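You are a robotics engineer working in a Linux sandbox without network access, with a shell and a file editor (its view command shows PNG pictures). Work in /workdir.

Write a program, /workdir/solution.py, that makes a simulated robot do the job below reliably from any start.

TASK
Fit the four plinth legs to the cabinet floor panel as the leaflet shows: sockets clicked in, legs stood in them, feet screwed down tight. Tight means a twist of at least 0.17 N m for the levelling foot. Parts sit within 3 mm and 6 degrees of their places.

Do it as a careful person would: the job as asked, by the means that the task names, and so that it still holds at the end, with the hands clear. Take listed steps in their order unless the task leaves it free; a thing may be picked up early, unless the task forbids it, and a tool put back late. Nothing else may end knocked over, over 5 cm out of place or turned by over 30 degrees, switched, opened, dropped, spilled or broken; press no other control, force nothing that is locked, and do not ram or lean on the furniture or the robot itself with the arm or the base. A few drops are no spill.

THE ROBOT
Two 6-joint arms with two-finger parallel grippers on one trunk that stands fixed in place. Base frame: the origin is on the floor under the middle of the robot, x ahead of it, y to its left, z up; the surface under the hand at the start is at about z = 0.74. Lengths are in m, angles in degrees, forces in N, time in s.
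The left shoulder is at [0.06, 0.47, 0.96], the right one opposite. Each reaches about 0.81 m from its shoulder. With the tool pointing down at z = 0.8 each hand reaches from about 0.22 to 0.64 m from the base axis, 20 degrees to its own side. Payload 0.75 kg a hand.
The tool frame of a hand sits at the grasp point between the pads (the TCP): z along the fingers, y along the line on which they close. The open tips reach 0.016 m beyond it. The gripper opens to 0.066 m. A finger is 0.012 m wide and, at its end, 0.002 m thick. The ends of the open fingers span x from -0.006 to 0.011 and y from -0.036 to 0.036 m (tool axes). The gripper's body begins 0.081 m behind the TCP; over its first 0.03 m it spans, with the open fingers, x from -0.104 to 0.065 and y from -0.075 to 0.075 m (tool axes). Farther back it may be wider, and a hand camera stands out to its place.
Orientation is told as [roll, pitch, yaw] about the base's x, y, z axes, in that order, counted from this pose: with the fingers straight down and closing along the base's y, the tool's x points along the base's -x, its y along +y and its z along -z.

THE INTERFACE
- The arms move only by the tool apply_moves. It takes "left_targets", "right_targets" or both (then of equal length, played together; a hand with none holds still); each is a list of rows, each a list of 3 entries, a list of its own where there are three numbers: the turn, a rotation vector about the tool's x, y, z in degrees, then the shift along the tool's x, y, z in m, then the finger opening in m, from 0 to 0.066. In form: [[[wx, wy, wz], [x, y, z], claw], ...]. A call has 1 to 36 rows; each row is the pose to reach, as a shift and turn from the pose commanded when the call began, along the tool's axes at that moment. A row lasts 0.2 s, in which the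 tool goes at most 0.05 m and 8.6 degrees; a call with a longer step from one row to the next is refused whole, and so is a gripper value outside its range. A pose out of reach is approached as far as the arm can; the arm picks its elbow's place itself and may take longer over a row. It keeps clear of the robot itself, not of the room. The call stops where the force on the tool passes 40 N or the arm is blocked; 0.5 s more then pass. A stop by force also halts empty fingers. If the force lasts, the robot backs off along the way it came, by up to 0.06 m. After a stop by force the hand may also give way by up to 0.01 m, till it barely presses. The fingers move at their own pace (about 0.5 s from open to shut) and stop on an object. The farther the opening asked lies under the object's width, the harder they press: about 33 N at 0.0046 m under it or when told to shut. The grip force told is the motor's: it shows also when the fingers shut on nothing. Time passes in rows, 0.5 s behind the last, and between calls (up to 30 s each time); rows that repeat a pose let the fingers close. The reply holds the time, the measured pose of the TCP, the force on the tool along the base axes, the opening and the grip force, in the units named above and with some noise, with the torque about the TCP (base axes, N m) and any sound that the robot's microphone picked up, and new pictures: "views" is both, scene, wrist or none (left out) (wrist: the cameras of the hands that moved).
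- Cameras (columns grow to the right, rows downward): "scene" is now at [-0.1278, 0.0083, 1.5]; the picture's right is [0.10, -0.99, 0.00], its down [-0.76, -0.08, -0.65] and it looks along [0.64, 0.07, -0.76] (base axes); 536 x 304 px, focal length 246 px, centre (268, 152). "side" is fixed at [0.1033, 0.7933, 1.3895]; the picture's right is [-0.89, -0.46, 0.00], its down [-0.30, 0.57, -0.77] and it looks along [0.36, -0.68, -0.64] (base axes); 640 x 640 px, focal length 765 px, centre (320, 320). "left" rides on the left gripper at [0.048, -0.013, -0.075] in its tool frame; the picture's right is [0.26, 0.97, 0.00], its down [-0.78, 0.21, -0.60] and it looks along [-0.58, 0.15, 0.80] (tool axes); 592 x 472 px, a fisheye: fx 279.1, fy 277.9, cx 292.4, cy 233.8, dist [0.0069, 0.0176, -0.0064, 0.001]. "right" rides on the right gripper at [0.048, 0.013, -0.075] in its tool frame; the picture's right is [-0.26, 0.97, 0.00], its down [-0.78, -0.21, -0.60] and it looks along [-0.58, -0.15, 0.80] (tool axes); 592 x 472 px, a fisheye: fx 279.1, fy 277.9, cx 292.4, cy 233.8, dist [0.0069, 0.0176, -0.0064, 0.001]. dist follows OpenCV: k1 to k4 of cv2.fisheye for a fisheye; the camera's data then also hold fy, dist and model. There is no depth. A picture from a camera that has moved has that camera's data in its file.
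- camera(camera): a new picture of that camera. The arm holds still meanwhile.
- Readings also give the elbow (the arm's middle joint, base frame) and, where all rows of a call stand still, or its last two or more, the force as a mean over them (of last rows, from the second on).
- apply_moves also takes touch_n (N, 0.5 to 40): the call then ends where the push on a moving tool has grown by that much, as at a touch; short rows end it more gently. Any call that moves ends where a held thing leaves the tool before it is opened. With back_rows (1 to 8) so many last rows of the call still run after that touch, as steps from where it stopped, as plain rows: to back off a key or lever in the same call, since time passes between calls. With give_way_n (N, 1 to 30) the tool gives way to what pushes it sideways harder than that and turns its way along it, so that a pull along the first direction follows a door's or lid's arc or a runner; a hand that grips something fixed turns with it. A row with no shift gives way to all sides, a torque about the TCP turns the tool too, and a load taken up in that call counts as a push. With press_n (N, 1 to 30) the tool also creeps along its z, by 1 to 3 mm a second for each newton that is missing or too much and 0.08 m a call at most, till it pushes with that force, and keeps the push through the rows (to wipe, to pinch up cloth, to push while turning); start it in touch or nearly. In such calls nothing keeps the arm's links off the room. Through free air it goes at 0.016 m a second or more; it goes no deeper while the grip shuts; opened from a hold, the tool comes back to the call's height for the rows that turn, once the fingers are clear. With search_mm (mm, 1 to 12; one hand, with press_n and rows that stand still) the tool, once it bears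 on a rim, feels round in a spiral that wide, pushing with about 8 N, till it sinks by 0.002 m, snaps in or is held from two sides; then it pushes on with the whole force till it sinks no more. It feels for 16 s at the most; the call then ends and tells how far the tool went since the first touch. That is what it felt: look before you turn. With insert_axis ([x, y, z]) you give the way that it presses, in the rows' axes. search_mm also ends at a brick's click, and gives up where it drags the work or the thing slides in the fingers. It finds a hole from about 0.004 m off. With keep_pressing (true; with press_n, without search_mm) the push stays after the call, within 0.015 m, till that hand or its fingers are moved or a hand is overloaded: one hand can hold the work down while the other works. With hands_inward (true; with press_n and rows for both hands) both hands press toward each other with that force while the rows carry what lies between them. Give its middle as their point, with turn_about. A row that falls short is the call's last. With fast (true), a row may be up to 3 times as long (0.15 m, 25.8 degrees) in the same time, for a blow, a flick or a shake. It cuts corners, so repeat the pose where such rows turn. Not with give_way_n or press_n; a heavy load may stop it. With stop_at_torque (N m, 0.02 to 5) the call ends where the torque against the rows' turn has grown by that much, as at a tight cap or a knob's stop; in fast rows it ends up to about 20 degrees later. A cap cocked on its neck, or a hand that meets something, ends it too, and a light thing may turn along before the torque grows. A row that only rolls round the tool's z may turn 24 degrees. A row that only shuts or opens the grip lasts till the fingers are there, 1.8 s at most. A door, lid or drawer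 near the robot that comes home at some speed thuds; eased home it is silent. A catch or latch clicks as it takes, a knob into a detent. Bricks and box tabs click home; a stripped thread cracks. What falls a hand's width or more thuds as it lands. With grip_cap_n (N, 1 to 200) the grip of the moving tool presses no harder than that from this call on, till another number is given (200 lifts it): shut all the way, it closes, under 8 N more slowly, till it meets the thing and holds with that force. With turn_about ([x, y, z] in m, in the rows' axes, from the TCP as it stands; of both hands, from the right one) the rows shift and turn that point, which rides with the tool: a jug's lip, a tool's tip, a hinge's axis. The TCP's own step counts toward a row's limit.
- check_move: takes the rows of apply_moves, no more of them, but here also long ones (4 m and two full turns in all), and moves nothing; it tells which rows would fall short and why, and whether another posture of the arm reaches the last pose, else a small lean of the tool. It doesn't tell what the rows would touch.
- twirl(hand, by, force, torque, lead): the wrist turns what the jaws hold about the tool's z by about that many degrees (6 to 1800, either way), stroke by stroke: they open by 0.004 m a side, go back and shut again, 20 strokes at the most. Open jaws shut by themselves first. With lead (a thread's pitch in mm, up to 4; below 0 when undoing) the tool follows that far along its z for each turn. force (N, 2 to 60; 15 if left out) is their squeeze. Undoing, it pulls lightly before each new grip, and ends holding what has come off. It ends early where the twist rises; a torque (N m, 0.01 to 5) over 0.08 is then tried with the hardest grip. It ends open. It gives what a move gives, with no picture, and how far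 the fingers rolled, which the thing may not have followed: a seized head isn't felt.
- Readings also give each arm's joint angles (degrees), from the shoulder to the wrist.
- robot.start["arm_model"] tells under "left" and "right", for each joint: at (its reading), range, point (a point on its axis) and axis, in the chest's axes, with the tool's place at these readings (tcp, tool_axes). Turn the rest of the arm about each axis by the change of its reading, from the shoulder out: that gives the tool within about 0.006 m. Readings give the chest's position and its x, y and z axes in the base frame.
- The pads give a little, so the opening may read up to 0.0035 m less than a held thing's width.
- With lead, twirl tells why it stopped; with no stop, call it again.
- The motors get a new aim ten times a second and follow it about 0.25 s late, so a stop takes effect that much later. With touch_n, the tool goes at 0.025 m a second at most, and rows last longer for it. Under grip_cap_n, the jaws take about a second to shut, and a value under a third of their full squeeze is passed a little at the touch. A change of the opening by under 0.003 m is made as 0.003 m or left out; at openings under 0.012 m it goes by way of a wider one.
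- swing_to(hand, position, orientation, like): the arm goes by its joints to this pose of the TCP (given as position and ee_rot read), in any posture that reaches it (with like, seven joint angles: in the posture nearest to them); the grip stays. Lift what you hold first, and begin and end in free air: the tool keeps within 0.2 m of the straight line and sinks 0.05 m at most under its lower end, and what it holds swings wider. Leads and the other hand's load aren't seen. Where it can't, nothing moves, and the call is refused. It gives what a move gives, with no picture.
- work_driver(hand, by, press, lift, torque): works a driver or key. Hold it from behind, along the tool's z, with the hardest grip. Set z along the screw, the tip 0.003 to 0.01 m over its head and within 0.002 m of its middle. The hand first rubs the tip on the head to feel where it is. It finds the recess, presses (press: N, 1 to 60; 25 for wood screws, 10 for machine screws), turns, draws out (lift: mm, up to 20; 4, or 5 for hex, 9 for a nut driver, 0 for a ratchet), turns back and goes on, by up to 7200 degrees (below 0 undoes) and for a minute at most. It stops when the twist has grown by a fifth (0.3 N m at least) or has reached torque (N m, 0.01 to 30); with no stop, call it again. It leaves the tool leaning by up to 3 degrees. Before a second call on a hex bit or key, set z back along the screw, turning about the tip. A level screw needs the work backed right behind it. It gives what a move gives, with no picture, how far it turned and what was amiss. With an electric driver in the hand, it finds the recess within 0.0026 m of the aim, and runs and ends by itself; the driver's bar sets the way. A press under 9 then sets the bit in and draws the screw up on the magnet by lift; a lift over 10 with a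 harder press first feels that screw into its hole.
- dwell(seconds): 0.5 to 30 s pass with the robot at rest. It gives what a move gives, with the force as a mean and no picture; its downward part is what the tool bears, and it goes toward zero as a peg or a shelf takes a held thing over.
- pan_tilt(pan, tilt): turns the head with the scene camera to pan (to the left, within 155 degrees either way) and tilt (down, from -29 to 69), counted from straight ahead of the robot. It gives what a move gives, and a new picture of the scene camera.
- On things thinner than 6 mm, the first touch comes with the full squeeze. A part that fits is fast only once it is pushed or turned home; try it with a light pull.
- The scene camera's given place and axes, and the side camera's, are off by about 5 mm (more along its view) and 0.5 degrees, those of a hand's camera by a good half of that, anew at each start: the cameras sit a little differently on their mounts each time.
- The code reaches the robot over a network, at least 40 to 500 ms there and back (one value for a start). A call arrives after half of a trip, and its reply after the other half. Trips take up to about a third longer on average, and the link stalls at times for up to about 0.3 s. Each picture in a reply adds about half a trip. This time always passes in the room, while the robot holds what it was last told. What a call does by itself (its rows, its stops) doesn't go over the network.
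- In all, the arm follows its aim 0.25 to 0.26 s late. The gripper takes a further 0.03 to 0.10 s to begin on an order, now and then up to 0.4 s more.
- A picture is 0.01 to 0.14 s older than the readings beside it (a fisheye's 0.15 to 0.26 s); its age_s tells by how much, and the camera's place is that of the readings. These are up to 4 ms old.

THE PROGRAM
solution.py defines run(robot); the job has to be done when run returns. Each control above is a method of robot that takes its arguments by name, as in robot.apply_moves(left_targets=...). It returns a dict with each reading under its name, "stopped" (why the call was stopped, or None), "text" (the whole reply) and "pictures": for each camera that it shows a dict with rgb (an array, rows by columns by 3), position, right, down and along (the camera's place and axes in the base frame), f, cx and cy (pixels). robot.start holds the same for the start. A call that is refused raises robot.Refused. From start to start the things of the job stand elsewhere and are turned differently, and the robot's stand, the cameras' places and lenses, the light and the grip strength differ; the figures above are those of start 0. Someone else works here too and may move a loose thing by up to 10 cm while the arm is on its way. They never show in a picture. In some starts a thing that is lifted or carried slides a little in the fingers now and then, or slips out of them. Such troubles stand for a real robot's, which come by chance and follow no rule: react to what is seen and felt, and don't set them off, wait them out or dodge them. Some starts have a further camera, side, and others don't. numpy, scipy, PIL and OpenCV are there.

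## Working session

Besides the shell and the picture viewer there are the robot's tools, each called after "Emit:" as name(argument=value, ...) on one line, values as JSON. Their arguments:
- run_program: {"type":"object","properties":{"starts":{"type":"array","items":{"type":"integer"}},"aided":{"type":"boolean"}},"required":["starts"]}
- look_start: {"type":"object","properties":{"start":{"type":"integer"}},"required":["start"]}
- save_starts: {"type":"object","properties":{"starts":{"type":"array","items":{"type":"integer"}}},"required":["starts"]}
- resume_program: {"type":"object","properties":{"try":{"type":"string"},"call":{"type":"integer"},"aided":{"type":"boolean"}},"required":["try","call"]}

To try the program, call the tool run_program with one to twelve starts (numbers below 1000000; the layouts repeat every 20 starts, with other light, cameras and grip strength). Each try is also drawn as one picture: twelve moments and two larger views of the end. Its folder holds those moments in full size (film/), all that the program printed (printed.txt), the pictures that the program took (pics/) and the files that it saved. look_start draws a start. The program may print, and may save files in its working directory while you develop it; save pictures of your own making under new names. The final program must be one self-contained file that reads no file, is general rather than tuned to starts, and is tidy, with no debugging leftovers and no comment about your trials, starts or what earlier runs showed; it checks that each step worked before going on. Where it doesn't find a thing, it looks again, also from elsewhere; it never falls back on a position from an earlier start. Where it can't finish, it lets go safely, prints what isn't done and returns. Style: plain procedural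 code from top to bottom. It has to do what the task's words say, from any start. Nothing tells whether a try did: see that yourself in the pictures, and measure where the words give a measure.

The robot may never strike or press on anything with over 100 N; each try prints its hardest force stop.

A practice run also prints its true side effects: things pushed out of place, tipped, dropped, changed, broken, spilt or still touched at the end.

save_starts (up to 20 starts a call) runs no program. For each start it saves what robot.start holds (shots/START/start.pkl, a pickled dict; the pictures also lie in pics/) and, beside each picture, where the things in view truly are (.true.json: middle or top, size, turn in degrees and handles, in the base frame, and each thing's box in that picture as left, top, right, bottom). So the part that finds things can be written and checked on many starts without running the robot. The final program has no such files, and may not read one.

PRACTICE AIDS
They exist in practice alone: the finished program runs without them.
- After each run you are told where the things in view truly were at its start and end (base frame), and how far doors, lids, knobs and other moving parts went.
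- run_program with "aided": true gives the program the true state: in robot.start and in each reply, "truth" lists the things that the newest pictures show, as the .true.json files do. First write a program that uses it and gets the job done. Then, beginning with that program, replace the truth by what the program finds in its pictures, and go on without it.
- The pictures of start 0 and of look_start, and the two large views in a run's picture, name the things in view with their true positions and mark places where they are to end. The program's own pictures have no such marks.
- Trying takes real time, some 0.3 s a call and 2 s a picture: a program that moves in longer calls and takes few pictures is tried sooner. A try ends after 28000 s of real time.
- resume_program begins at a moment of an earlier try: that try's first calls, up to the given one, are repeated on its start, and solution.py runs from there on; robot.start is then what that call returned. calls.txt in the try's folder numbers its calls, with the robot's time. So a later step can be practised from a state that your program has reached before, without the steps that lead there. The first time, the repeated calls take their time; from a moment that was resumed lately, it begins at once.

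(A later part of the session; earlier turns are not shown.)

```bash
cd /workdir && ls dev tmp | head -100 && cat dev/build.sh && wc -l dev/*.py && ls -d */ | head -80
```

```text
dev:
a_head.py
ab.py
b_vision.py
build.sh
c_arm.py
cmp.py
d_task.py
e1.py
e2.py
e3.py
e4.py
e5.py
e_loose.py
ev.py
f_job.py
geo.py
harvest.py
harvest_loose.py
lib0.py
mont.py
off.sh
pics.py
rec.sh
rec2.sh
replay.py
t_off.py
vis0.py
x1.py
x_drop.py
x_rec.py
z_dev.py

tmp:
037_start40.now
037_start42.now
037_start44.now
037_start47.now
037_start49.now
037_start50.now
037_start51.now
037_start52.now
037_start53.now
037_start55.now
037_start57.now
037_start59.now
_off.py
a.png
a.py
base.py
cal.py
col.py
d_task_012.py
dev_033
dev_037
dev_044
dev_046
dev_050
drag.py
e50.py
e51.py
e52.py
e53.py
e54.py
e55.py
e56.py
e60.py
e61.py
e62.py
e63.py
edit1.py
edit2.py
edit3.py
edit4.py
edit5.py
edit6.py
edit7.py
edit8.py
fing.py
fit_005_start9.pkl
h1.err
h2.err
l.png
loose
m.png
m1.png
m2.png
o0
o1
o1.txt
o2
o2.txt
probe.py
probe2.py
probe3.py
prof.py
rect.py
scenes0.png
scenes1.png
sol_037.py
#!/bin/bash
# dev/build.sh [final] : joins the pieces into solution.py
cd /workdir
if [ "$1" = final ]; then cat dev/a_head.py dev/b_vision.py dev/c_arm.py dev/d_task.py dev/e_loose.py dev/f_job.py | grep -v '# DEV' > solution.py
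else cat dev/a_head.py dev/b_vision.py dev/c_arm.py dev/d_task.py dev/e_loose.py dev/f_job.py dev/z_dev.py $1 > solution.py; fi
python3 -c "import ast;ast.parse(open('/workdir/solution.py').read())"
   149 dev/a_head.py
    38 dev/ab.py
   317 dev/b_vision.py
   185 dev/c_arm.py
    19 dev/cmp.py
   367 dev/d_task.py
    21 dev/e1.py
    33 dev/e2.py
    21 dev/e3.py
    12 dev/e4.py
    23 dev/e5.py
   229 dev/e_loose.py
    19 dev/ev.py
   232 dev/f_job.py
    25 dev/geo.py
    24 dev/harvest.py
    17 dev/harvest_loose.py
    52 dev/lib0.py
    15 dev/mont.py
    11 dev/pics.py
    54 dev/replay.py
    31 dev/t_off.py
   105 dev/vis0.py
    51 dev/x1.py
    51 dev/x_drop.py
    30 dev/x_rec.py
   101 dev/z_dev.py
  2232 total
dev/
pics/
runs/
shots/
start0/
tmp/
```

```bash
cd /workdir && cat dev/a_head.py dev/b_vision.py
```

```text
"""Fit the four plinth legs to the cabinet floor panel: sockets, then legs, then feet.

Poses are 4x4 matrices in the base frame, lengths are in m and angles in degrees.
A thing's own frame has z up and x along the rack or across the panel.
"""
import itertools
import math

import cv2
import numpy as np
from scipy.optimize import least_squares
from scipy.spatial import ConvexHull, KDTree
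from scipy.spatial.transform import Rotation

inv = np.linalg.inv
norm = np.linalg.norm


# ---------------------------------------------------------------- poses

def pose(shift=(0, 0, 0), turn=(0, 0, 0)):
    result = np.eye(4)
    result[:3, :3] = Rotation.from_rotvec(np.array(turn, float), degrees=True).as_matrix()
    result[:3, 3] = shift
    return result


def flat(x, y, z, yaw=0.0):
    return pose((x, y, z), (0, 0, yaw))


def turn_about(point, turn):
    return pose(point, turn) @ pose(-np.asarray(point))


def carry(frame, points):
    return np.asarray(points) @ frame[:3, :3].T + frame[:3, 3]


def turn_of(frame):
    return Rotation.from_matrix(frame[:3, :3]).as_rotvec(degrees=True)


def yaw_of(frame):
    """Heading of a frame, taken from its y axis."""
    return math.degrees(math.atan2(-frame[0, 1], frame[1, 1]))


def lean_of(frame):
    return math.degrees(math.acos(np.clip(frame[2, 2], -1, 1)))


def wrap(angle, period):
    return (angle + period / 2) % period - period / 2


def polygon(sides, radius, phase=0.0):
    angles = np.radians(phase + np.arange(sides) * 360 / sides)
    return radius * np.stack([np.cos(angles), np.sin(angles)], 1)


def rectangle(half_x, half_y):
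    return np.array([(half_x, half_y), (-half_x, half_y), (-half_x, -half_y), (half_x, -half_y)])


# ---------------------------------------------------------------- the kit and the robot

TABLE_Z = 0.74
PANEL_Z = TABLE_Z + 0.018
RACK_Z = TABLE_Z + 0.028
PANEL_HALF = (0.1325, 0.21)
RACK_HALF = (0.125, 0.082)
CORNER = (0.082, 0.155)
HOLES = [(sx * CORNER[0], sy * CORNER[1] + dy) for sx in (-1, 1) for sy in (-1, 1) for dy in (-0.015, 0.015)]
RACK_ROWS = {"socket": (-0.085, 0.0), "foot": (0.0, -0.022), "leg": (0.085, -0.024)}
RACK_COLUMN = 0.041
RACK_HOLES = [((RACK_ROWS[kind][0], column * RACK_COLUMN), radius) for column in (-1, 1)
              for kind, radius in (("socket", 0.021), ("foot", 0.013), ("leg", 0.0155))]
BOARDS = ("panel", "rack")

# Each kind is a list of upright prisms (outline, bottom, top) and a list of openings (outline, height).
PRISMS = {
    "panel": [(rectangle(*PANEL_HALF), -0.018, 0.0)],
    "rack": [(rectangle(*RACK_HALF), -0.028, 0.0)],
    "socket": [(polygon(48, 0.028), 0.0, 0.005), (polygon(6, 0.0215), 0.005, 0.028)],
    "leg": [(polygon(48, 0.017), 0.024, 0.105)],
    "foot": [(polygon(12, 0.026), 0.0228, 0.036)],
}
PRISMS["whole socket"] = [(polygon(8, 0.0048) + (0, y), -0.011, 0.0) for y in (-0.015, 0.015)] + PRISMS["socket"]
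PRISMS["whole leg"] = [(polygon(6, 0.0149), 0.0, 0.024)] + PRISMS["leg"]
PRISMS["whole foot"] = [(polygon(24, 0.0118), 0.0, 0.0228)] + PRISMS["foot"]
OPENINGS = {
    "panel": [(polygon(16, 0.00525) + hole, 0.0) for hole in HOLES],
    "rack": [(polygon(24, radius) + middle, 0.0) for middle, radius in RACK_HOLES],
    "socket": [(polygon(6, 0.0155), 0.028)],
    "leg": [(polygon(32, 0.0124), 0.105)],
    "foot": [],
}

HANDS = ("left", "right")
SIDE = {"left": 1, "right": -1}
DOWN = pose(turn=(0, 180, 0))
WRIST = (0.0, 0.0, -0.2)
OPEN = 0.066

# A finger in tool axes, in mm, with y counted outward from its pad.
FINGER_EDGES = [((9.1, 0, 16), (-0.7, 0, 16), (0, -1, 1)),
                ((-0.7, 0, 16), (-25, 6.8, -51.1), (-1, -1, 0)),
                ((9.1, 2.1, 16), (17.6, 20.3, -26.1), (1, 1, 0))]
FINGER_HULLS = [[(-0.7, 0, 16), (9.1, 0, 16), (-0.7, 2.1, 16), (9.1, 2.1, 16), (26, 0, -65), (26, 37, -65),
                 (-30, 8, -65), (-30, 37, -65), (-12, 0, -65)],
                [(x, y, z) for x, z in ((20, -42), (33, -48), (40, -60), (40, -85), (-30, -85), (-30, -65)) for y in (0, 38)]]

LONGEST_REACH = 0.59
OFFSET_SPREAD = (0.7, 0.8, 0.1, 1.0, 3.0, 2.0, 3.0)
WIDE, FINE = (32, 20, 12, 6, 3, 2), (14, 8, 4, 2, 2)

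# For each kind, above its origin: where it is gripped and where it ends. Above the panel: where its origin
# ends up and where it stands as it begins to enter.
GRIP_Z = {"socket": 0.024, "leg": 0.087, "foot": 0.041}
GRIP_WIDTH = {"socket": 0.036, "leg": 0.033, "foot": 0.049}
GRIP_YAWS = {"socket": (0, -60, 60), "leg": (0, -20, 20, -40, 40), "foot": (-15, 15, -45, 45)}
GRIP_TILTS = {"socket": range(0, 45, 5), "leg": range(20, 55, 5), "foot": range(0, 35, 5)}
SYMMETRY = {"socket": 180, "leg": 60, "foot": 30}
SEAT_Z = {"socket": 0.0, "leg": 0.005, "foot": 0.088}
ENTRY_Z = {"socket": 0.011, "leg": 0.028, "foot": 0.110}
CARRY_Z = {"socket": 0.91, "leg": 0.98, "foot": 0.97}
SLIDES = [pose((x, 0, z), (0, turn, 0)) for turn in (0, -9, 9, -18, 18) for z in (0, 0.006) for x in (0, -0.005, 0.005)]
NUDGES = ((0, 0, 0), (0, 0, 0), (0.003, 0, 0), (0, 0.003, 0), (-0.003, 0, 0), (0, -0.003, 0), (0, 0, 0))
CLEAR_Z = 0.96
NEAR, FAR = -1, 1
STEPS = (("socket", NEAR), ("socket", FAR), ("leg", FAR), ("leg", NEAR), ("foot", FAR), ("foot", NEAR))
FOOT_TORQUE = 0.33

# The panel is worked on while it lies askew by this much, and with its corners no nearer than NEAREST_X.
# Friction holds it as if at this radius from its middle.
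ASKEW = 12
NEAREST_X = 0.24
FRICTION_RADIUS = 0.134

# For a fallen part: the ways it comes to rest (lean and spin), where it can be gripped to turn it (height, width
# and the angle from one such grip to the next) and the leans at which it can be laid down again.
RESTS = {"socket": ((0, 0), (24, 0), (50, 0), (50, 90), (111, 30), (111, 90), (111, 150), (180, 0)),
         "leg": ((0, 0), (90, 0), (180, 0)),
         "foot": ((0, 0), (55, 15), (90, 15), (180, 0))}
HANDLES = {"socket": ((0.0025, 0.055, 15), (0.022, 0.036, 60)),
           "leg": ((0.085, 0.033, 15), (0.06, 0.033, 15), (0.04, 0.033, 15)),
           "foot": ((0.0294, 0.049, 30), (0.007, 0.023, 15))}
LAY_LEANS = {"socket": (24, 40, 55, 111, 125), "leg": (0, 90), "foot": (55, 0, 70, 90, 105)}


# ---------------------------------------------------------------- pictures

def pixels(view, points):
    """Where points, given in the camera's frame, show in the picture."""
    x, y, z = np.moveaxis(points, -1, 0)
    if view.get("model") == "fisheye":
        radius = np.maximum(np.hypot(x, y), 1e-9)
        angle = np.arctan2(radius, z)
        scale = angle * np.polyval([*view["dist"][::-1], 1], np.minimum(angle, 1.5) ** 2) / radius
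    else:
        scale = 1 / np.maximum(z, 1e-6)
    return np.stack([view["cx"] + view["f"] * x * scale, view["cy"] + view.get("fy", view["f"]) * y * scale], -1)


def fisheye_rays(view, spots):
    x, y = (spots[..., 0] - view["cx"]) / view["f"], (spots[..., 1] - view["cy"]) / view["fy"]
    bent = np.maximum(np.hypot(x, y), 1e-9)
    angle = bent
    for _ in range(6):
        angle = bent / np.polyval([*view["dist"][::-1], 1], angle ** 2)
    return np.stack([x * np.sin(angle) / bent, y * np.sin(angle) / bent, np.cos(angle)], -1)


def sample(image, spots):
    """Image values at pixel positions of any shape; 0 outside the image."""
    listed = np.clip(spots.reshape(-1, 2), -10, 5000).astype(np.float32)
    padded = np.vstack([listed, np.zeros((-len(listed) % 512 or 512, 2), np.float32)]).reshape(-1, 512, 2)
    values = cv2.remap(image, padded, None, cv2.INTER_LINEAR)
    return values.reshape(-1, *image.shape[2:])[:len(listed)].reshape(spots.shape[:-1] + image.shape[2:])


def ramp(values, low, high):
    return np.clip((values - low) / (high - low), 0, 1)


def stated_pose(picture):
    stated = pose(picture["position"])
    stated[:3, :3] = Rotation.from_matrix(np.array([picture[axis] for axis in ("right", "down", "along")]).T).as_matrix()
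    return stated


# Edge channels, as mixes of red, green and blue: black parts against wood or panel, plain shade,
# panel against wood, grey legs against wood or panel.
AGAINST_GROUND, SHADE, WHITENESS, WARMTH = range(4)
CHANNELS = np.array([(1.4, 0.3, -0.7), (0.3, 0.4, 0.3), (-0.3, 0.2, 1.1), (2.4, 0.3, -1.7)], np.float32).T


def table_colour(rgb):
    """The colour of the wood, which is much warmer than the greys and whites of a picture whatever its cast."""
    colours = cv2.blur(rgb, (5, 5))[::4, ::4].reshape(-1, 3) + 1
    colours = colours[colours.sum(1) > 0.1 * np.percentile(colours.sum(1), 95)]
    warmth, light = np.log(colours[:, 0] / colours[:, 2]), colours.sum(1)
    bound = min(np.percentile(warmth, 20) + 0.42, np.percentile(warmth, 95))
    return np.median(colours[(warmth >= bound) & (light > np.percentile(light, 30))], 0)


def make_view(picture, blockers=()):
    """A picture with its colours scaled by the table's, and with what is known to block the sight."""
    rgb = picture["rgb"].astype(np.float32)
    image = (rgb / table_colour(rgb) * (1.0, 0.77, 0.5)).astype(np.float32)
    red, _, blue = np.moveaxis(cv2.GaussianBlur(image, (0, 0), 0.7), -1, 0)
    warm = ramp((red - blue) / (red + 0.05), 0.2, 0.32)
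    colours = {"wood": warm * ramp(red, 0.35, 0.5),
               "lit wood": warm * ramp(red, 0.7, 0.95),
               "dim wood": warm * (1 - ramp(red, 0.7, 0.95)),
               "white": (1 - warm) * ramp(red, 0.7, 0.9),
               "dark": np.maximum(1 - ramp(red, 0.3, 0.45), (1 - warm) * (1 - ramp(red, 0.55, 0.7))),
               "grey": (1 - warm) * ramp(red, 0.25, 0.38) * (1 - ramp(red, 0.8, 1.0))}
    colours["plastic"] = np.maximum(colours["dark"], colours["grey"])
    colours["ground"] = colours["wood"] + colours["white"]
    view = dict(picture, image=image @ CHANNELS, blockers=list(blockers))
    clear = np.ones(red.shape, np.float32)
    if view.get("model") == "fisheye":
        spots = np.moveaxis(np.mgrid[1.5:red.shape[1]:4, 1.5:red.shape[0]:4], 0, -1).swapaxes(0, 1)
        rays = fisheye_rays(view, spots)
        free = ~hidden(rays.reshape(-1, 3), view["blockers"]).reshape(spots.shape[:2]) & (rays[..., 2] > 0.53)
        clear = cv2.resize(free.astype(np.float32), red.shape[::-1])
    view["colours"] = {name: ((2.5 * share - 1.5) * clear).astype(np.float32) for name, share in colours.items()}
    view["clear"] = clear
    return view


# ---------------------------------------------------------------- shapes as a camera sees them

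def hull(points, margin):
    """The planes round a convex body, moved outward by the margin."""
    planes = np.unique(ConvexHull(points).equations.round(7), axis=0)
    return planes - (0, 0, 0, margin)


def prism_hull(outline, bottom, top, margin):
    outline = outline[::max(1, len(outline) // 24)]
    return hull([(x, y, z) for x, y in outline for z in (bottom, top)], margin)


OUTER_HULLS = {kind: [prism_hull(*prism, 0.0008) for prism in prisms] for kind, prisms in PRISMS.items()}
INNER_HULLS = {kind: [prism_hull(*prism, -0.0003) for prism in prisms] for kind, prisms in PRISMS.items()}


def finger_hulls(opening):
    return [hull((np.array(points) / 1000 + (0, opening / 2, 0)) * (1, side, 1), 0.0008)
            for points in FINGER_HULLS for side in (-1, 1)]


def placed(hulls, frame):
    return [planes @ inv(frame) for planes in hulls]


def hidden(points, hulls):
    """Which points, given in the camera's frame, lie behind or within one of the bodies."""
    result = np.zeros(len(points), bool)
    for planes in hulls:
        slope = points @ planes[:, :3].T
        crossing = -planes[:, 3] / np.where(np.abs(slope) < 1e-12, 1e-12, slope)
        enter = np.where(slope < 0, crossing, 0).max(1)
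        leave = np.where(slope >= 0, crossing, 1).min(1)
        result |= np.maximum(enter, 0) < np.minimum(leave, 1)
    return result


def along_edge(start, end, outward, channel, sign, spacing):
    """Rows of: point, direction, outward direction, colour channel, sign of the outward step (0: either),
    and whether the edge surely shows."""
    start, end = np.array(start, float), np.array(end, float)
    length = norm(end - start)
    count = max(1, round(length / spacing))
    rows = np.tile(np.r_[start, (end - start) / length, outward, channel, sign, channel != SHADE], (count, 1))
    rows[:, :3] += (np.arange(count)[:, None] + 0.5) / count * (end - start)
    return rows


def edges_of(kind, eye):
    """The edges of one thing that show from the eye, in the thing's frame."""
    found = []
    for index, (outline, bottom, top) in enumerate(PRISMS[kind]):
        contour, crease = (AGAINST_GROUND, 1, 0.0025), (SHADE, -1, 0.0025)
        if kind in BOARDS:
            contour = crease = (WHITENESS if kind == "panel" else SHADE, -1, 0.004)
        elif "leg" in kind:
            contour = (WARMTH, 0, 0.0012 if (kind, index) == ("whole leg", 0) else 0.0025)
        ends = np.roll(outline, -1, 0)
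        normals = (ends - outline)[:, ::-1] * (1, -1)
        facing = ((eye[:2] - outline) * normals).sum(1) > 0
        rows = []
        for i, (a, b) in enumerate(zip(outline, ends)):
            outward = (*normals[i] / norm(normals[i]), 0)
            for z, shows in ((top, eye[2] > top), (bottom, eye[2] < bottom)):
                if facing[i] != shows and (shows or kind not in BOARDS):
                    rows.append(along_edge((*a, z), (*b, z), outward, *contour))
                elif facing[i] and shows and kind in (*BOARDS, "socket"):
                    rows.append(along_edge((*a, z), (*b, z), outward, *crease))
            if facing[i] != facing[i - 1] and kind not in BOARDS:
                spoke = a - outline.mean(0)
                rows.append(along_edge((*a, bottom), (*a, top), (*spoke / norm(spoke), 0), *contour))
        rows = np.vstack(rows)
        others = placed([planes for k, planes in enumerate(INNER_HULLS[kind]) if k != index], pose(-eye))
        found.append(rows[~hidden(rows[:, :3] - eye, others)])
    rim = (AGAINST_GROUND, -1, 0.004) if kind == "rack" else crease
    for outline, height in OPENINGS[kind.split()[-1]] if eye[2] > PRISMS[kind][-1][2] else []:
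        for a, b in zip(outline, np.roll(outline, -1, 0)):
            inward = (b - a)[::-1] * (-1, 1) / norm(b - a)
            found.append(along_edge((*a, height), (*b, height), (*inward, 0), *rim))
    return np.vstack(found)


def group_edges(group, eye):
    """The edges of a group, a list of (kind, pose), that show from the eye."""
    bodies = [placed(OUTER_HULLS[kind], pose(-eye) @ frame) if kind not in BOARDS else [] for kind, frame in group]
    found = []
    for index, (kind, frame) in enumerate(group):
        rows = edges_of(kind, carry(inv(frame), eye))
        rows[:, :9] = (rows[:, :9].reshape(-1, 3) @ frame[:3, :3].T).reshape(-1, 9)
        rows[:, :3] += frame[:3, 3]
        found.append(rows[~hidden(rows[:, :3] - eye, sum(bodies[:index] + bodies[index + 1:], []))])
    rows = np.vstack(found)
    rows[:, 11] *= ~hidden(3 * (rows[:, :3] + 0.003 * rows[:, 6:9] - eye), sum(bodies, []))
    return rows


def finger_edges(opening):
    rows = []
    for side in (-1, 1):
        for start, end, outward in FINGER_EDGES:
            a, b = ((np.array(point) / 1000 + (0, opening / 2, 0)) * (1, side, 1) for point in (start, end))
            rows.append(along_edge(a, b, np.array(outward) * (1, side, 1), AGAINST_GROUND, 1, norm(b - a) / 16)[2:-2])
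    return np.vstack(rows)


# ---------------------------------------------------------------- fine fit to edges

def match_edges(view, rows, frame, reach, blockers):
    """For each visible edge point: the nearest like step in the picture, within reach (pixels)."""
    points = carry(frame, rows[:, :3])
    spots = pixels(view, points)
    height, width = view["clear"].shape
    visible = ((spots > 4) & (spots < (width - 5, height - 5))).all(1) & (points[:, 2] > 0.53 * norm(points, axis=1))
    visible &= ~hidden(points, blockers)
    rows, spots = rows[visible], spots[visible]
    tangent = pixels(view, carry(frame, rows[:, :3] + 1e-4 * rows[:, 3:6])) - spots
    tangent /= np.maximum(norm(tangent, axis=1, keepdims=True), 1e-12)
    normal = tangent[:, ::-1] * (1, -1)
    outward = pixels(view, carry(frame, rows[:, :3] + 1e-4 * rows[:, 6:9])) - spots
    normal *= np.where((outward * normal).sum(1) < 0, -1, 1)[:, None]
    offsets = np.arange(-reach - 1.5, reach + 1.6, 0.5)
    lines = spots[:, None] + offsets[:, None] * normal[:, None]
    profile = sum(sample(view["image"], lines + k * tangent[:, None]) for k in (-1, 0, 1)) / 3
    profile = profile[np.arange(len(rows)), :, rows[:, 9].astype(int)]
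    step = profile[:, 4:] - profile[:, :-4]
    step = np.where(rows[:, 10:11] == 0, np.abs(step), step * rows[:, 10:11])
    contrast = step / (profile[:, 4:] + profile[:, :-4] + 0.3)
    before, peak, after, offsets = step[:, :-2], step[:, 1:-1], step[:, 2:], offsets[3:-3]
    merit = np.minimum(contrast[:, 1:-1], 0.2) * np.exp(-(offsets / reach) ** 2)
    merit *= (peak >= before) & (peak > after) & (contrast[:, 1:-1] > 0.03)
    if blockers:
        rows[:, 11] *= sample(view["clear"], spots + 4 * normal) > 0.5
        merit *= (sample(view["clear"], lines[:, 3:-3]) > 0.3) | (reach <= 4)
    best = np.arange(len(rows)), merit.argmax(1)
    bend = np.minimum(before[best] - 2 * peak[best] + after[best], -1e-9)
    found = offsets[best[1]] + 0.25 * np.clip((before[best] - after[best]) / bend, -1, 1)
    weight = np.where(merit[best] > 0, ramp(contrast[:, 1:-1][best], 0.02, 0.1), 0)
    return rows, spots + found[:, None] * normal, normal, weight


def fit_edges(view, edges, place, spread, reaches, blockers=None):
    """Find the numbers x, expected within +-spread, for which the edges at place(x) match the picture.

    edges(eye) lists the edges and place(x) is their pose in the camera's frame. Returns x, how many
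    points of the outlines match and what share of the visible ones that is.
    """
    blockers = view["blockers"] if blockers is None else blockers
    spread = np.array(spread, float)
    x = np.zeros(len(spread))
    for reach in reaches:
        frame = place(x * spread)
        rows, targets, normal, weight = match_edges(view, edges(inv(frame)[:3, 3]), frame, reach, blockers)
        if (weight > 0).sum() < 8:
            return x * spread, 0, 0.0
        tolerance = max(0.5, reach / 4)

        def misfit(values):
            return ((pixels(view, carry(place(values * spread), rows[:, :3])) - targets) * normal).sum(1)

        for _ in range(4):
            error = misfit(x)
            slope = np.stack([(misfit(x + nudge) - error) / 0.01 for nudge in np.eye(len(x)) * 0.01], 1)
            trust = weight / (1 + (error / tolerance) ** 2) / (1.5 * tolerance) ** 2
            x = x - np.linalg.solve(slope.T @ (slope * trust[:, None]) + np.eye(len(x)), slope.T @ (trust * error) + x)
    matched = ((weight > 0) & (np.abs(misfit(x)) < 1.2))[rows[:, 11] > 0]
    trace_fit(view, rows, targets, weight, misfit(x), place(x * spread))  # DEV
    return x * spread, int(matched.sum()), matched.sum() / max(len(matched), 16)


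# ---------------------------------------------------------------- coarse search by colour

def colour_probes(group, eye):
    """Points on and round a group, with the colour that each should show: {(colour, z): [(x, y)]}."""
    listed = []
    for kind, frame in group:
        if kind == "panel":
            for colour, margin, z in (("white", -0.009, 0.0), ("wood", 0.012, -0.018)):
                corners = rectangle(PANEL_HALF[0] + margin, PANEL_HALF[1] + margin)
                rim = [a + (b - a) * t for a, b in zip(corners, np.roll(corners, -1, 0)) for t in np.arange(12) / 12]
                listed += [(colour, carry(frame, (x, y, z))) for x, y in rim]
            continue
        if kind == "rack":
            for middle, radius in RACK_HOLES:
                for colour, ring in (("dim wood", polygon(5, radius * 0.55)), ("lit wood", polygon(6, radius + 0.008))):
                    listed += [(colour, carry(frame, (x, y, 0.0))) for x, y in ring + middle]
            continue
        if kind == "leg":
            inner = [("plastic", (x, y, z)) for z in (0.026, 0.103) for x, y in polygon(8, 0.012)]
            inner += [("grey", (x, y, 0.03)) for x, y in polygon(4, 0.01, 45)]
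            outer = [(x, y, z) for z in (0.024, 0.104) for x, y in polygon(16, 0.024)]
        else:
            radius, z = (0.022, 0.004) if kind == "socket" else (0.019, 0.033)
            inner = [("dark", (x, y, z)) for x, y in np.vstack([polygon(9, radius), polygon(3, 0.008)])]
            outer = [(x, y, z - 0.003) for x, y in polygon(16, radius + 0.014)]
        listed += [(colour, carry(frame, point)) for colour, point in inner]
        listed += [("ground", carry(frame, point)) for point in outer]
    bodies = [planes for kind, frame in group if kind not in BOARDS
              for planes in placed(OUTER_HULLS[kind], pose(-eye) @ frame)]
    covered = hidden(np.array([point - eye for _, point in listed]) * 1.5, bodies)
    probes = {}
    for (colour, point), behind in zip(listed, covered):
        if colour in ("dark", "grey", "plastic") or not behind:
            probes.setdefault((colour, round(point[2], 3)), []).append(point[:2])
    return probes


def search(view, camera, group, guess, span, turn, cell=0.003):
    """The best place for a group within span (x, y) and turn of the guess, and its score (1 is a full match)."""
    probes = colour_probes(group, carry(inv(guess), camera[:3, 3]))
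    radius = max(math.hypot(x, y) for points in probes.values() for x, y in points)
    border = int(radius / cell) + 2
    nx, ny = (int(half / cell) + 1 for half in span)
    grid = np.moveaxis(np.mgrid[-nx - border:nx + border + 1, -ny - border:ny + border + 1, 0:1], 0, -1)[:, :, 0] * cell
    maps = {}
    for colour, z in probes:
        spots = pixels(view, carry(inv(camera), grid + guess[:3, 3] + (0, 0, z)))
        maps[colour, z] = cv2.blur(sample(view["colours"][colour], spots), (3, 3))
    total = sum(len(points) for points in probes.values())
    steps = int(turn / math.degrees(2 * cell / radius))
    best, best_score = guess, -1.0
    for yaw in yaw_of(guess) + np.linspace(-turn, turn, 2 * steps + 1) * (steps > 0):
        score = np.zeros((2 * nx + 1, 2 * ny + 1), np.float32)
        rotation = flat(0, 0, 0, yaw)[:2, :2]
        for key, points in probes.items():
            for x, y in points:
                i, j = np.rint(rotation @ (x, y) / cell).astype(int) + border
                score += maps[key][i:i + 2 * nx + 1, j:j + 2 * ny + 1]
        i, j = np.unravel_index(score.argmax(), score.shape)
        if score[i, j] / total > best_score:
            best_score = float(score[i, j] / total)
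            best = flat(*guess[:3, 3] + ((i - nx) * cell, (j - ny) * cell, 0), yaw)
    return best, best_score
```

```bash
cd /workdir && cat dev/c_arm.py dev/d_task.py
```

```text
# ---------------------------------------------------------------- moving an arm

class Stuck(Exception):
    """The job cannot go on."""


class Dropped(Stuck):
    """The held part has left the fingers."""


def make_arm(robot, hand):
    """What is known of an arm. Offsets, trim and mount correct its readings and are found from pictures."""
    start, model = robot.start, robot.start["arm_model"][hand]
    chest, mount = pose(start["chest position"]), inv(read_pose(start, hand)) @ stated_pose(start["pictures"][hand])
    return {"robot": robot, "hand": hand, "model": model, "chest": chest, "shoulder": carry(chest, model["point"][1]),
            "reading": start, "opening": OPEN, "held": None, "sounds": "", "offsets": np.zeros(7), "trim": np.zeros(3),
            "stated mount": mount, "mount": mount}


def read_pose(reading, hand):
    result = pose(reading[hand + "_position"])
    result[:3, :3] = Rotation.from_euler("xyz", reading[hand + "_ee_rot"], degrees=True).as_matrix() @ DOWN[:3, :3]
    return result


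def offset_pose(arm, reading, offsets):
    """Where the tool is at a reading if each joint stands off by its offset."""
    model, hand = arm["model"], arm["hand"]
    true_chain = read_chain = arm["chest"]
    for point, axis, at, angle, offset in zip(model["point"], np.array(model["axis"]), model["at"],
                                              reading[hand + "_joint angles"], offsets):
        read_chain = read_chain @ turn_about(point, axis * (angle - at))
        true_chain = true_chain @ turn_about(point, axis * (angle - at + offset))
    return true_chain @ inv(read_chain) @ read_pose(reading, hand)


def trimmed(tool, trim):
    """A tool pose, leaned at the wrist about x and y and raised."""
    return pose((0, 0, trim[2])) @ turn_about(carry(tool, WRIST), (trim[0], trim[1], 0)) @ tool


def tool_pose(arm):
    return trimmed(offset_pose(arm, arm["reading"], arm["offsets"]), arm["trim"])


def grip_width(arm):
    return arm["reading"][arm["hand"] + "_grip_width"]


def stretch(arm, tool):
    return norm(carry(tool, WRIST) - arm["shoulder"])


def raised(frame, height):
    return pose((0, 0, height)) @ frame


def within_reach(arm, tool):
    """The pose, drawn toward the shoulder at the same height as far as that is needed."""
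    inward = (arm["shoulder"] - carry(tool, WRIST)) * (1, 1, 0)
    while stretch(arm, tool) > LONGEST_REACH:
        tool = pose(0.003 * inward / norm(inward)) @ tool
    return tool


def rows_to(arm, target, pace=0.035, count=1):
    tool = tool_pose(arm)
    turn = turn_of(inv(tool) @ target)
    shift = read_pose(arm["reading"], arm["hand"])[:3, :3].T @ (target[:3, 3] - tool[:3, 3])
    count = min(32, max(count, math.ceil(norm(shift) / pace), math.ceil(norm(turn) / 7.5)))
    return [[(turn * k / count).tolist(), (shift * k / count).tolist(), arm["opening"]] for k in range(1, count + 1)]


def still_rows(arm, count):
    return [[[0, 0, 0], [0, 0, 0], arm["opening"]]] * count


def play(arm, rows, views="none", **options):
    arm["reading"] = arm["robot"].apply_moves(**{arm["hand"] + "_targets": rows}, views=views, **options)
    arm["sounds"] += arm["reading"].get("heard") or ""
    trace_move(arm, rows, options)  # DEV
    if arm["held"] and grip_width(arm) < arm["held width"] - 0.012:
        arm["held"] = None
        raise Dropped("a part slipped out of the fingers")
    return arm["reading"]


def move(arm, target, pace=0.035, **options):
    rows = rows_to(arm, target, pace)
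    return play(arm, rows + rows[-1:], **options)


def settle(arm, target, slack=0.002, tries=5):
    """Move, and make up for what the soft joints fall short, until the tool is within the slack."""
    for _ in range(tries):
        miss = inv(tool_pose(arm)) @ target
        if norm(miss[:3, 3]) < slack and norm(turn_of(miss)) < 500 * slack:
            return
        move(arm, target)


def set_opening(arm, opening):
    arm["opening"] = opening
    for _ in range(3):
        if not play(arm, still_rows(arm, 4))["stopped"]:
            return


def travel(arm, target, height):
    """Go to a pose by way of a height of the TCP that clears everything."""
    tool = tool_pose(arm)
    if tool[2, 3] < height - 0.01:
        settle(arm, within_reach(arm, raised(tool, height + 0.005 - tool[2, 3])), 0.015, 2)
    move(arm, within_reach(arm, raised(target, max(0.0, height - target[2, 3]))))
    settle(arm, target, 0.005, 3)


def tool_at(place, height, yaw=0.0, tilt=0.0):
    """The tool over a place, its fingers leaning away from the robot by the tilt."""
    return place @ flat(0, 0, height, yaw) @ pose(turn=(0, 180 - tilt, 0))


def park(arm):
    travel(arm, tool_at(flat(0.27, SIDE[arm["hand"]] * 0.5, 0), 1.02), 1.0)


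# ---------------------------------------------------------------- seeing with a hand's camera

def sight(arm):
    """A picture from the hand at rest, in which the fingers count as blocking the sight."""
    picture = play(arm, still_rows(arm, 2), views="wrist")["pictures"][arm["hand"]]
    return make_view(picture, placed(finger_hulls(grip_width(arm)), inv(arm["mount"])))


def camera_pose(arm):
    return tool_pose(arm) @ arm["mount"]


def fit_free(view, group, guess, spread, reaches):
    """The pose of a group in the camera's frame, with all six freedoms, and how well it fits."""
    x, count, share = fit_edges(view, lambda eye: group_edges(group, eye), lambda x: guess @ pose(x[:3], x[3:]),
                                spread, reaches)
    return guess @ pose(x[:3], x[3:]), count, share


def fit_standing(arm, view, group, guess, reaches, turn=2):
    """The place of a group that stands level, the arm's trim that goes with it, and how well they fit."""
    tool, lean = offset_pose(arm, arm["reading"], arm["offsets"]), 0.3 if arm["held"] else 0.6

    def place(x):
        return inv(trimmed(tool, arm["trim"] + x[3:]) @ arm["mount"]) @ guess @ flat(x[0], x[1], 0, x[2])

    x, count, share = fit_edges(view, lambda eye: group_edges(group, eye), place, (0.008, 0.008, turn, lean, lean, 0.002), reaches)
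    return guess @ flat(x[0], x[1], 0, x[2]), arm["trim"] + x[3:], count, share


def fit_mount(arm, view):
    """How the camera sits on the hand, going by the outline of the open fingers, after how well that fits."""
    edges, fits = finger_edges(grip_width(arm)), []
    for shift in itertools.product((0, -0.004, 0.004), repeat=3):
        def mount(x):
            return pose(shift + x[:3]) @ arm["stated mount"] @ pose(turn=x[3:])

        x, _, share = fit_edges(view, lambda eye: edges, lambda x: inv(mount(x)), [0.003] * 3 + [0.3] * 3, FINE, [])
        fits.append((share - 10 * norm(x[:3]), mount(x)))
    best = max(fits, key=lambda fit: fit[0])  # DEV
    say(arm, "mount", (best[1] - arm["stated mount"])[:3, 3] * 1e3, turn_of(inv(arm["stated mount"]) @ best[1]), best[0])  # DEV
    return max(fits, key=lambda fit: fit[0])


def solve_offsets(arm, looks, panel):
    """The joint offsets and the panel's place that explain the looks, each a reading and the panel as seen."""
    def misfit(x):
        place = panel @ flat(x[7] / 100, x[8] / 100, 0, x[9])
        errors = [x / (*OFFSET_SPREAD, 10, 10, 20)]
        for reading, seen in looks:
            error = inv(offset_pose(arm, reading, x[:7])) @ place @ inv(seen) @ inv(arm["mount"])
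            errors += [error[:3, 3] / 0.0015, turn_of(error) / 0.4]
        return np.concatenate(errors)

    solved = least_squares(misfit, np.zeros(10))
    x = solved.x
    return x[:7], panel @ flat(x[7] / 100, x[8] / 100, 0, x[9]), float(np.abs(solved.fun[10:]).max())


# ---------------------------------------------------------------- finding the panel and the racks

def corner_place(corner, kind):
    return flat(corner[0] * CORNER[0], corner[1] * CORNER[1], SEAT_Z[kind])


def rack_place(kind, column):
    return flat(RACK_ROWS[kind][0], column * RACK_COLUMN, RACK_ROWS[kind][1])


def group_of(arm, name):
    """What shows of the panel or of the arm's rack, as a list of (kind, pose)."""
    if name == "panel":
        return [("panel", np.eye(4))] + [(kind, corner_place(corner, kind)) for kind, corner in arm["fitted"]]
    return [("rack", np.eye(4))] + [(kind, rack_place(kind, column)) for kind, column in arm["stock"]]


def survey(arm, name):
    """Find the panel or the arm's rack roughly with the head camera, turning the head if need be."""
    side = SIDE[arm["hand"]] * (name == "rack")
    guess = flat(0.5, side * 0.38, PANEL_Z if name == "panel" else RACK_Z)
    for pan, tilt in ((0, 50), (25 * (side or 1), 45), (-15 * (side or 1), 55)):
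        picture = arm["robot"].pan_tilt(pan=pan, tilt=tilt)["pictures"]["scene"]
        place, score = search(make_view(picture), stated_pose(picture), group_of(arm, name), guess, (0.25, 0.3), 45, 0.004)
        say(arm, "survey", name, place, score)  # DEV
        if score > 0.3:
            arm[name] = place
            return
    raise Stuck(f"the {name} is not to be seen")


def calibrate(arm):
    """Find the arm's joint offsets and its camera's mount by looking at the panel from several poses."""
    side, group, merit = SIDE[arm["hand"]], group_of(arm, "panel"), -1.0
    poses = ((-0.09, 0.13, 0.19, 0, 0), (-0.08, 0.15, 0.14, -40, 0), (-0.06, 0.13, 0.13, -10, 20),
             (-0.08, 0.13, 0.09, 0, 0), (-0.09, 0.13, 0.13, 30, 0))
    for attempt in range(4):
        survey(arm, "panel")
        looks = []
        for x, y, height, yaw, tilt in poses:
            target = tool_at(arm["panel"] @ flat(x - 0.015 * attempt, side * y, 0), height, side * yaw, tilt)
            travel(arm, within_reach(arm, target), 0.0 if looks else CLEAR_Z)
            view = sight(arm)
            if merit < 0.9:
                merit, arm["mount"] = max((merit, arm["mount"]), fit_mount(arm, view), key=lambda fit: fit[0])
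            camera, guess = camera_pose(arm), arm["panel"]
            if not looks:
                guess = search(view, camera, group, guess, (0.13, 0.13), 15, 0.004)[0]
            seen, _, share = fit_free(view, group, inv(camera) @ guess, [0.015] * 3 + [4] * 3, WIDE)
            say(arm, "cal", share)  # DEV
            if share < 0.85:
                break
            offsets, panel, worst = solve_offsets(arm, looks + [(arm["reading"], seen)], arm["panel"])
            say(arm, "cal", offsets, panel, worst)  # DEV
            if worst > 2.5:
                break
            looks.append((arm["reading"], seen))
            arm["offsets"], arm["panel"] = offsets, panel
        if len(looks) == len(poses) and merit > 0.75:
            return
        park(arm)
    raise Stuck("the hand's camera does not make out the panel")


def head_picture(arm):
    return arm["robot"].pan_tilt(pan=0, tilt=50)["pictures"]["scene"]


def taken_behind(arm):
    """The points of the table behind the panel that the leaflet or anything else takes up or hides."""
    picture = head_picture(arm)
    view, guess = make_view(picture), inv(stated_pose(picture)) @ arm["panel"]
    seen = fit_free(view, group_of(arm, "panel"), guess, [0.008] * 3 + [0.5] * 3, FINE[1:])[0]
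    grid = np.moveaxis(np.mgrid[0.165:0.32:0.005, -0.3:0.3:0.01, 0:1], 0, -1)[:, :, 0] + (0, 0, TABLE_Z - PANEL_Z)
    taken = cv2.blur(sample(view["colours"]["wood"], pixels(view, carry(seen, grid))), (3, 3)) < 0
    taken[-1] = True
    return carry(arm["panel"], grid[taken])


def find(arm, name, view, wide=False):
    """Update the place of the panel or of the rack from a view; tells whether it was found."""
    group, guess = group_of(arm, name), arm[name]
    if wide:
        guess = search(view, camera_pose(arm), group, guess, (0.13, 0.13), 25)[0]
        say(arm, " search", name, guess)  # DEV
    fits = []
    for reaches in (FINE, WIDE):
        fits.append(fit_standing(arm, view, group, guess, reaches))
        if fits[-1][3] > 0.9:
            break
    place, trim, count, share = max(fits, key=lambda fit: fit[3])
    found = share > (0.65 if len(group) > 5 else 0.75)
    say(arm, " find", name, place, count, share, len(fits), "trim", trim * (1, 1, 1e3), "" if found else "FAILED")  # DEV
    if found:
        arm[name], arm["trim"] = place, trim
    return found


def overlook(arm, name, spot):
    """Find the panel or the rack from above a spot on it; failing that, from other poses and with the head camera."""
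    side = SIDE[arm["hand"]]
    for attempt, (x, y, yaw) in enumerate(((0, 0, 0), (-0.06, 0.06, -15), (-0.03, -0.05, 10), (0, 0, 0), (-0.06, 0.04, 0))):
        if attempt == 3:
            park(arm)
            survey(arm, name)
        above = flat(*carry(arm[name], spot)[:2] + (x, side * y), 0)
        travel(arm, within_reach(arm, tool_at(above, 0.99, side * yaw, 15 * bool(arm["held"]))), CLEAR_Z)
        view = look(arm)
        if name == "panel" and find(arm, name, view) or find(arm, name, view, wide=True):
            return
    raise Stuck(f"the {name} is not to be found")


def fit_part(view, kind, guess, spread, spins=(0,), shape=None):
    """The pose of one part in the camera's frame, free to shift and to turn about the place of the grip."""
    middle = pose((0, 0, GRIP_Z[kind]))
    fits = [fit_free(view, [(shape or kind, inv(middle))], guess @ flat(0, 0, 0, spin) @ middle, spread, FINE)
            for spin in spins]
    seen, count, share = max(fits, key=lambda fit: fit[2])
    return seen @ inv(middle), count, share


def look(arm):
    """A view from the hand. It also shows how a held part sits in the fingers, which then blocks the sight too."""
    view = sight(arm)
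    if not arm["held"]:
        return view
    kind, grip = arm["held"]
    shape, spins = ("whole leg", (0, -20, 20)) if kind == "leg" else (kind, (0,))
    spread = (0.002, 0.002, 0.002, 1.5, 1.5, {"socket": 1.0, "leg": 6.0, "foot": 4.0}[kind])
    fits = []
    for slide in SLIDES:
        fits.append(fit_part(view, kind, inv(arm["mount"]) @ slide @ grip, spread, spins, shape))
        if fits[-1][2] > 0.8:
            break
    seen, count, share = max(fits, key=lambda fit: fit[2])
    change = arm["mount"] @ seen @ inv(grip)  # DEV
    say(arm, " held", kind, change[:3, 3] * 1e3, turn_of(change), count, share, len(fits), round(grip_width(arm) * 1e3, 1), "" if share > 0.6 else "FAILED")  # DEV
    if share < 0.6:
        raise Stuck(f"the {kind} does not sit right in the fingers")
    arm["held"] = kind, arm["mount"] @ seen
    return dict(view, blockers=view["blockers"] + placed(OUTER_HULLS[shape], seen))


# ---------------------------------------------------------------- taking a part

def overreach(arm, tool):
    return max(0.0, stretch(arm, tool) - LONGEST_REACH)


def best_spin(arm, kind, seat, grip):
    """Of the turns of a part that fit its seat alike, the handiest one, after its cost."""
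    options = []
    for spin in range(-180, 180, SYMMETRY[kind]):
        tool = raised(seat, ENTRY_Z[kind] - SEAT_Z[kind] + 0.02) @ flat(0, 0, 0, spin) @ grip
        if abs(yaw_of(tool)) <= 90:
            options.append((abs(yaw_of(tool)) / 5 + 1e4 * overreach(arm, tool), spin))
    return min(options)


def plan_grip(arm, kind, part, seat):
    """The most upright grip that reaches both places, as the tool's pose in the part's frame."""
    options = []
    for tilt in GRIP_TILTS[kind]:
        for yaw in GRIP_YAWS[kind]:
            grip = tool_at(np.eye(4), GRIP_Z[kind], yaw, tilt)
            cost = tilt + abs(yaw_of(part @ grip)) / 10 + 1e4 * overreach(arm, raised(part, 0.05) @ grip)
            options.append((cost + best_spin(arm, kind, seat, grip)[0], grip))
    return min(options, key=lambda option: option[0])[1]


def find_in_rack(arm, view, kind, guess):
    """The place of one part, which sits loosely in the rack; None if it does not show there."""
    spins = {"socket": (0, -20, 20), "leg": (0,), "foot": (0, -10, 10)}[kind]
    fits = [fit_standing(arm, view, [(kind, np.eye(4))], guess @ flat(0, 0, 0, spin), FINE, 6) for spin in spins]
    place, trim, count, share = max(fits, key=lambda fit: fit[3])
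    say(arm, " part", kind, inv(guess) @ place, count, share, "" if share > 0.7 else "FAILED")  # DEV
    if share < 0.7:
        return None
    arm["trim"] = trim
    return flat(*place[:3, 3], yaw_of(guess) + wrap(yaw_of(place) - yaw_of(guess), min(60, SYMMETRY[kind])))


def lift(arm, heights=(0.012, 0.026, 0.05)):
    """Raise the tool in steps, each of which makes up for the sideways drift of the last."""
    start = tool_pose(arm)
    for height in heights:
        move(arm, within_reach(arm, raised(start, height)))


def grasp(arm, kind, part, grip, width):
    """Close on a part from just above it; tells whether the fingers hold it."""
    settle(arm, part @ grip @ pose((0, 0, -0.012)), 0.003, 3)
    settle(arm, part @ grip, 0.0015, 4)
    set_opening(arm, 0.0)
    held = inv(tool_pose(arm)) @ part
    say(arm, " grasped", (grip @ held)[:3, 3] * 1e3, turn_of(held @ grip), grip_width(arm) * 1e3)  # DEV
    if abs(grip_width(arm) - width) > 0.003:
        let_go(arm)
        return False
    held[1, 3] -= carry(held, grip[:3, 3])[1]
    arm["held"], arm["held width"], arm["taken at"] = (kind, held), width, tool_pose(arm)
    return True


def let_go(arm):
    arm["held"] = None
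    tool = tool_pose(arm)
    set_opening(arm, OPEN)
    for back in (0.012, 0.03, 0.06):
        move(arm, within_reach(arm, tool @ pose((0, 0, -back))))


def take(arm, kind, column, seat):
    """Take a part from the rack, gripped so that it can be fitted in the seat."""
    slot = rack_place(kind, column)
    for _ in range(4):
        overlook(arm, "rack", (slot[0, 3] / 2 - 0.03, 0, 0))
        part = arm["rack"] @ slot
        for back in (0.07, 0.04):
            grip = plan_grip(arm, kind, part, seat)
            settle(arm, within_reach(arm, part @ grip @ pose((0, 0, -back))), 0.004, 3)
            view = sight(arm)
            if back > 0.05 and find(arm, "rack", view):
                part = arm["rack"] @ slot
            part = find_in_rack(arm, view, kind, part)
            if part is None:
                break
        say(arm, "take", kind, column, turn_of(grip @ DOWN))  # DEV
        if part is not None and grasp(arm, kind, part, grip, GRIP_WIDTH[kind]):
            arm["stock"].remove((kind, column))
            lift(arm)
            return
    raise Stuck(f"no {kind} could be taken from the rack")


# ---------------------------------------------------------------- fitting a part

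def part_pose(arm):
    return tool_pose(arm) @ arm["held"][1]


def seat_pose(arm, corner):
    kind, grip = arm["held"]
    seat = arm["panel"] @ corner_place(corner, kind)
    return seat @ flat(0, 0, 0, best_spin(arm, kind, seat, inv(grip))[1])


def over_seat(arm, seat, gap):
    """The tool's pose with the held part upright over its seat, a gap short of entering."""
    kind, grip = arm["held"]
    return raised(seat, ENTRY_Z[kind] - SEAT_Z[kind] + gap) @ inv(grip)


def gap_left(arm, seat):
    """How far the held part still is from entering its seat; below zero once it is in."""
    kind = arm["held"][0]
    return part_pose(arm)[2, 3] - seat[2, 3] + SEAT_Z[kind] - ENTRY_Z[kind]


def in_seat(arm, seat):
    """Whether the held part already stands in its seat, as one that fell into it does."""
    part = inv(seat) @ part_pose(arm)
    return gap_left(arm, seat) < -0.004 and norm(part[:2, 3]) < 0.008 and lean_of(part) < 10


def push(arm, force, rows, **options):
    """Push the held part along its own axis."""
    axis = -arm["held"][1][:3, 2]
    return play(arm, still_rows(arm, rows), press_n=force, insert_axis=axis.round(3).tolist(), **options)


def line_up(arm, corner):
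    """Bring the held part just over its seat, which is returned; None if the panel is not where it was."""
    kind = arm["held"][0]
    ahead = pose((0.0 if kind == "leg" else -0.04, 0, 0))
    travel(arm, within_reach(arm, over_seat(arm, seat_pose(arm, corner), 0.035) @ ahead), CARRY_Z[kind])
    if not find(arm, "panel", look(arm)):
        return None
    settle(arm, over_seat(arm, seat_pose(arm, corner), 0.014), 0.002, 4)
    if not find(arm, "panel", look(arm)):
        return None
    return seat_pose(arm, corner)


def enter(arm, seat):
    """Lower the held part into its seat, feeling for it if need be; tells whether it went in."""
    for gap in (0.014, 0.01, 0.007, 0.005, 0.003, 0.001, -0.001):
        if gap_left(arm, seat) > gap - 0.001:
            move(arm, over_seat(arm, seat, gap))
    say(arm, "  at", inv(seat) @ part_pose(arm))  # DEV
    push(arm, 7, 8)
    say(arm, "  gap", gap_left(arm, seat) * 1e3, inv(seat) @ part_pose(arm))  # DEV
    if gap_left(arm, seat) > -0.007:
        push(arm, 10, 10, search_mm=4)
        say(arm, "  gap", gap_left(arm, seat) * 1e3, inv(seat) @ part_pose(arm))  # DEV
    return gap_left(arm, seat) < -0.007


def click_in(arm):
    """Press a socket till it clicks and ease off again; tells whether it did."""
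    for force in (20, 26, 30, 34):
        if "snap" not in arm["sounds"]:
            push(arm, force, 10)
    push(arm, 5, 10)
    return "snap" in arm["sounds"]


def insert(arm, corner, fallen):
    """Put the held part in its seat. The pegs of a fallen socket may lie along any pair of its six sides."""
    kind, arm["sounds"] = arm["held"][0], ""
    spins = (60, 60, 60) if fallen and kind == "socket" else (0,)
    for nudge, spin in itertools.product(NUDGES, spins):
        seat = seat_pose(arm, corner)
        if not in_seat(arm, seat):
            seat = line_up(arm, corner)
        if seat is None:
            overlook(arm, "panel", (-0.08, corner[1] * 0.12, 0))
        elif enter(arm, pose(nudge) @ seat) and (kind != "socket" or click_in(arm)):
            return
        else:
            lift(arm, (0.01, 0.02, 0.035))
            arm["held"] = kind, arm["held"][1] @ flat(0, 0, 0, spin)
    raise Stuck(f"the {kind} does not go in")


def screw_down(arm, foot):
    """Turn a foot down stroke by stroke, with the open hand centred on it anew each time; tells whether it is tight."""
    tight = 0
    for _ in range(24):
        settle(arm, tool_at(flat(*foot[:3, 3]), 0.034, 45 + wrap(yaw_of(foot), 30)), 0.003, 3)
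        view, camera = sight(arm), camera_pose(arm)
        seen, _, share = fit_part(view, "foot", inv(camera) @ flat(*foot[:3, 3], yaw_of(foot)),
                                  (0.003, 0.003, 0.003, 0.5, 0.5, 6), (0, 10, 20))
        if share < 0.6:
            return False
        foot = camera @ seen
        settle(arm, tool_at(flat(*foot[:3, 3]), 0.034, 45 + wrap(yaw_of(foot), 30)), 0.001, 3)
        reply = arm["reading"] = arm["robot"].twirl(hand=arm["hand"], by=140, lead=3, torque=FOOT_TORQUE)
        say(arm, "  twirl", foot, share, (inv(flat(*foot[:3, 3])) @ tool_pose(arm))[:3, 3] * 1e3, extra_text(reply))  # DEV
        tight = tight + 1 if "torque asked" in reply["text"] else 0
        if tight == 2:
            return True
    return False


def seated(arm, kind, corner):
    """Look whether a part stands upright at its place on the panel; from two poses before saying no."""
    for attempt in range(2):
        if attempt:
            overlook(arm, "panel", corner_place(corner, kind)[:3, 3] - (0.04, 0, 0))
        view = sight(arm)
        if not find(arm, "panel", view):
            continue
        base = inv(camera_pose(arm)) @ arm["panel"] @ corner_place(corner, "socket")
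        fits = [fit_free(view, [(kind, flat(0, 0, SEAT_Z[kind], spin))], base, (0.0007, 0.0007, 0.003, 1, 1, 5), FINE)
                for spin in ((0, 10, 20) if kind == "foot" else (0,))]
        seen, count, share = max(fits, key=lambda fit: fit[2])
        error = inv(base) @ seen
        good = share > (0.45 if kind == "leg" else 0.6) and -0.005 < error[2, 3] < 0.003 and lean_of(error) < 4
        say(arm, " seated", kind, error, count, share, "" if good else "FAILED")  # DEV
        say_truth(kind if kind != "leg" else "plinth", arm["panel"] @ corner_place(corner, kind))  # DEV
        if good:
            return True
    return False
```

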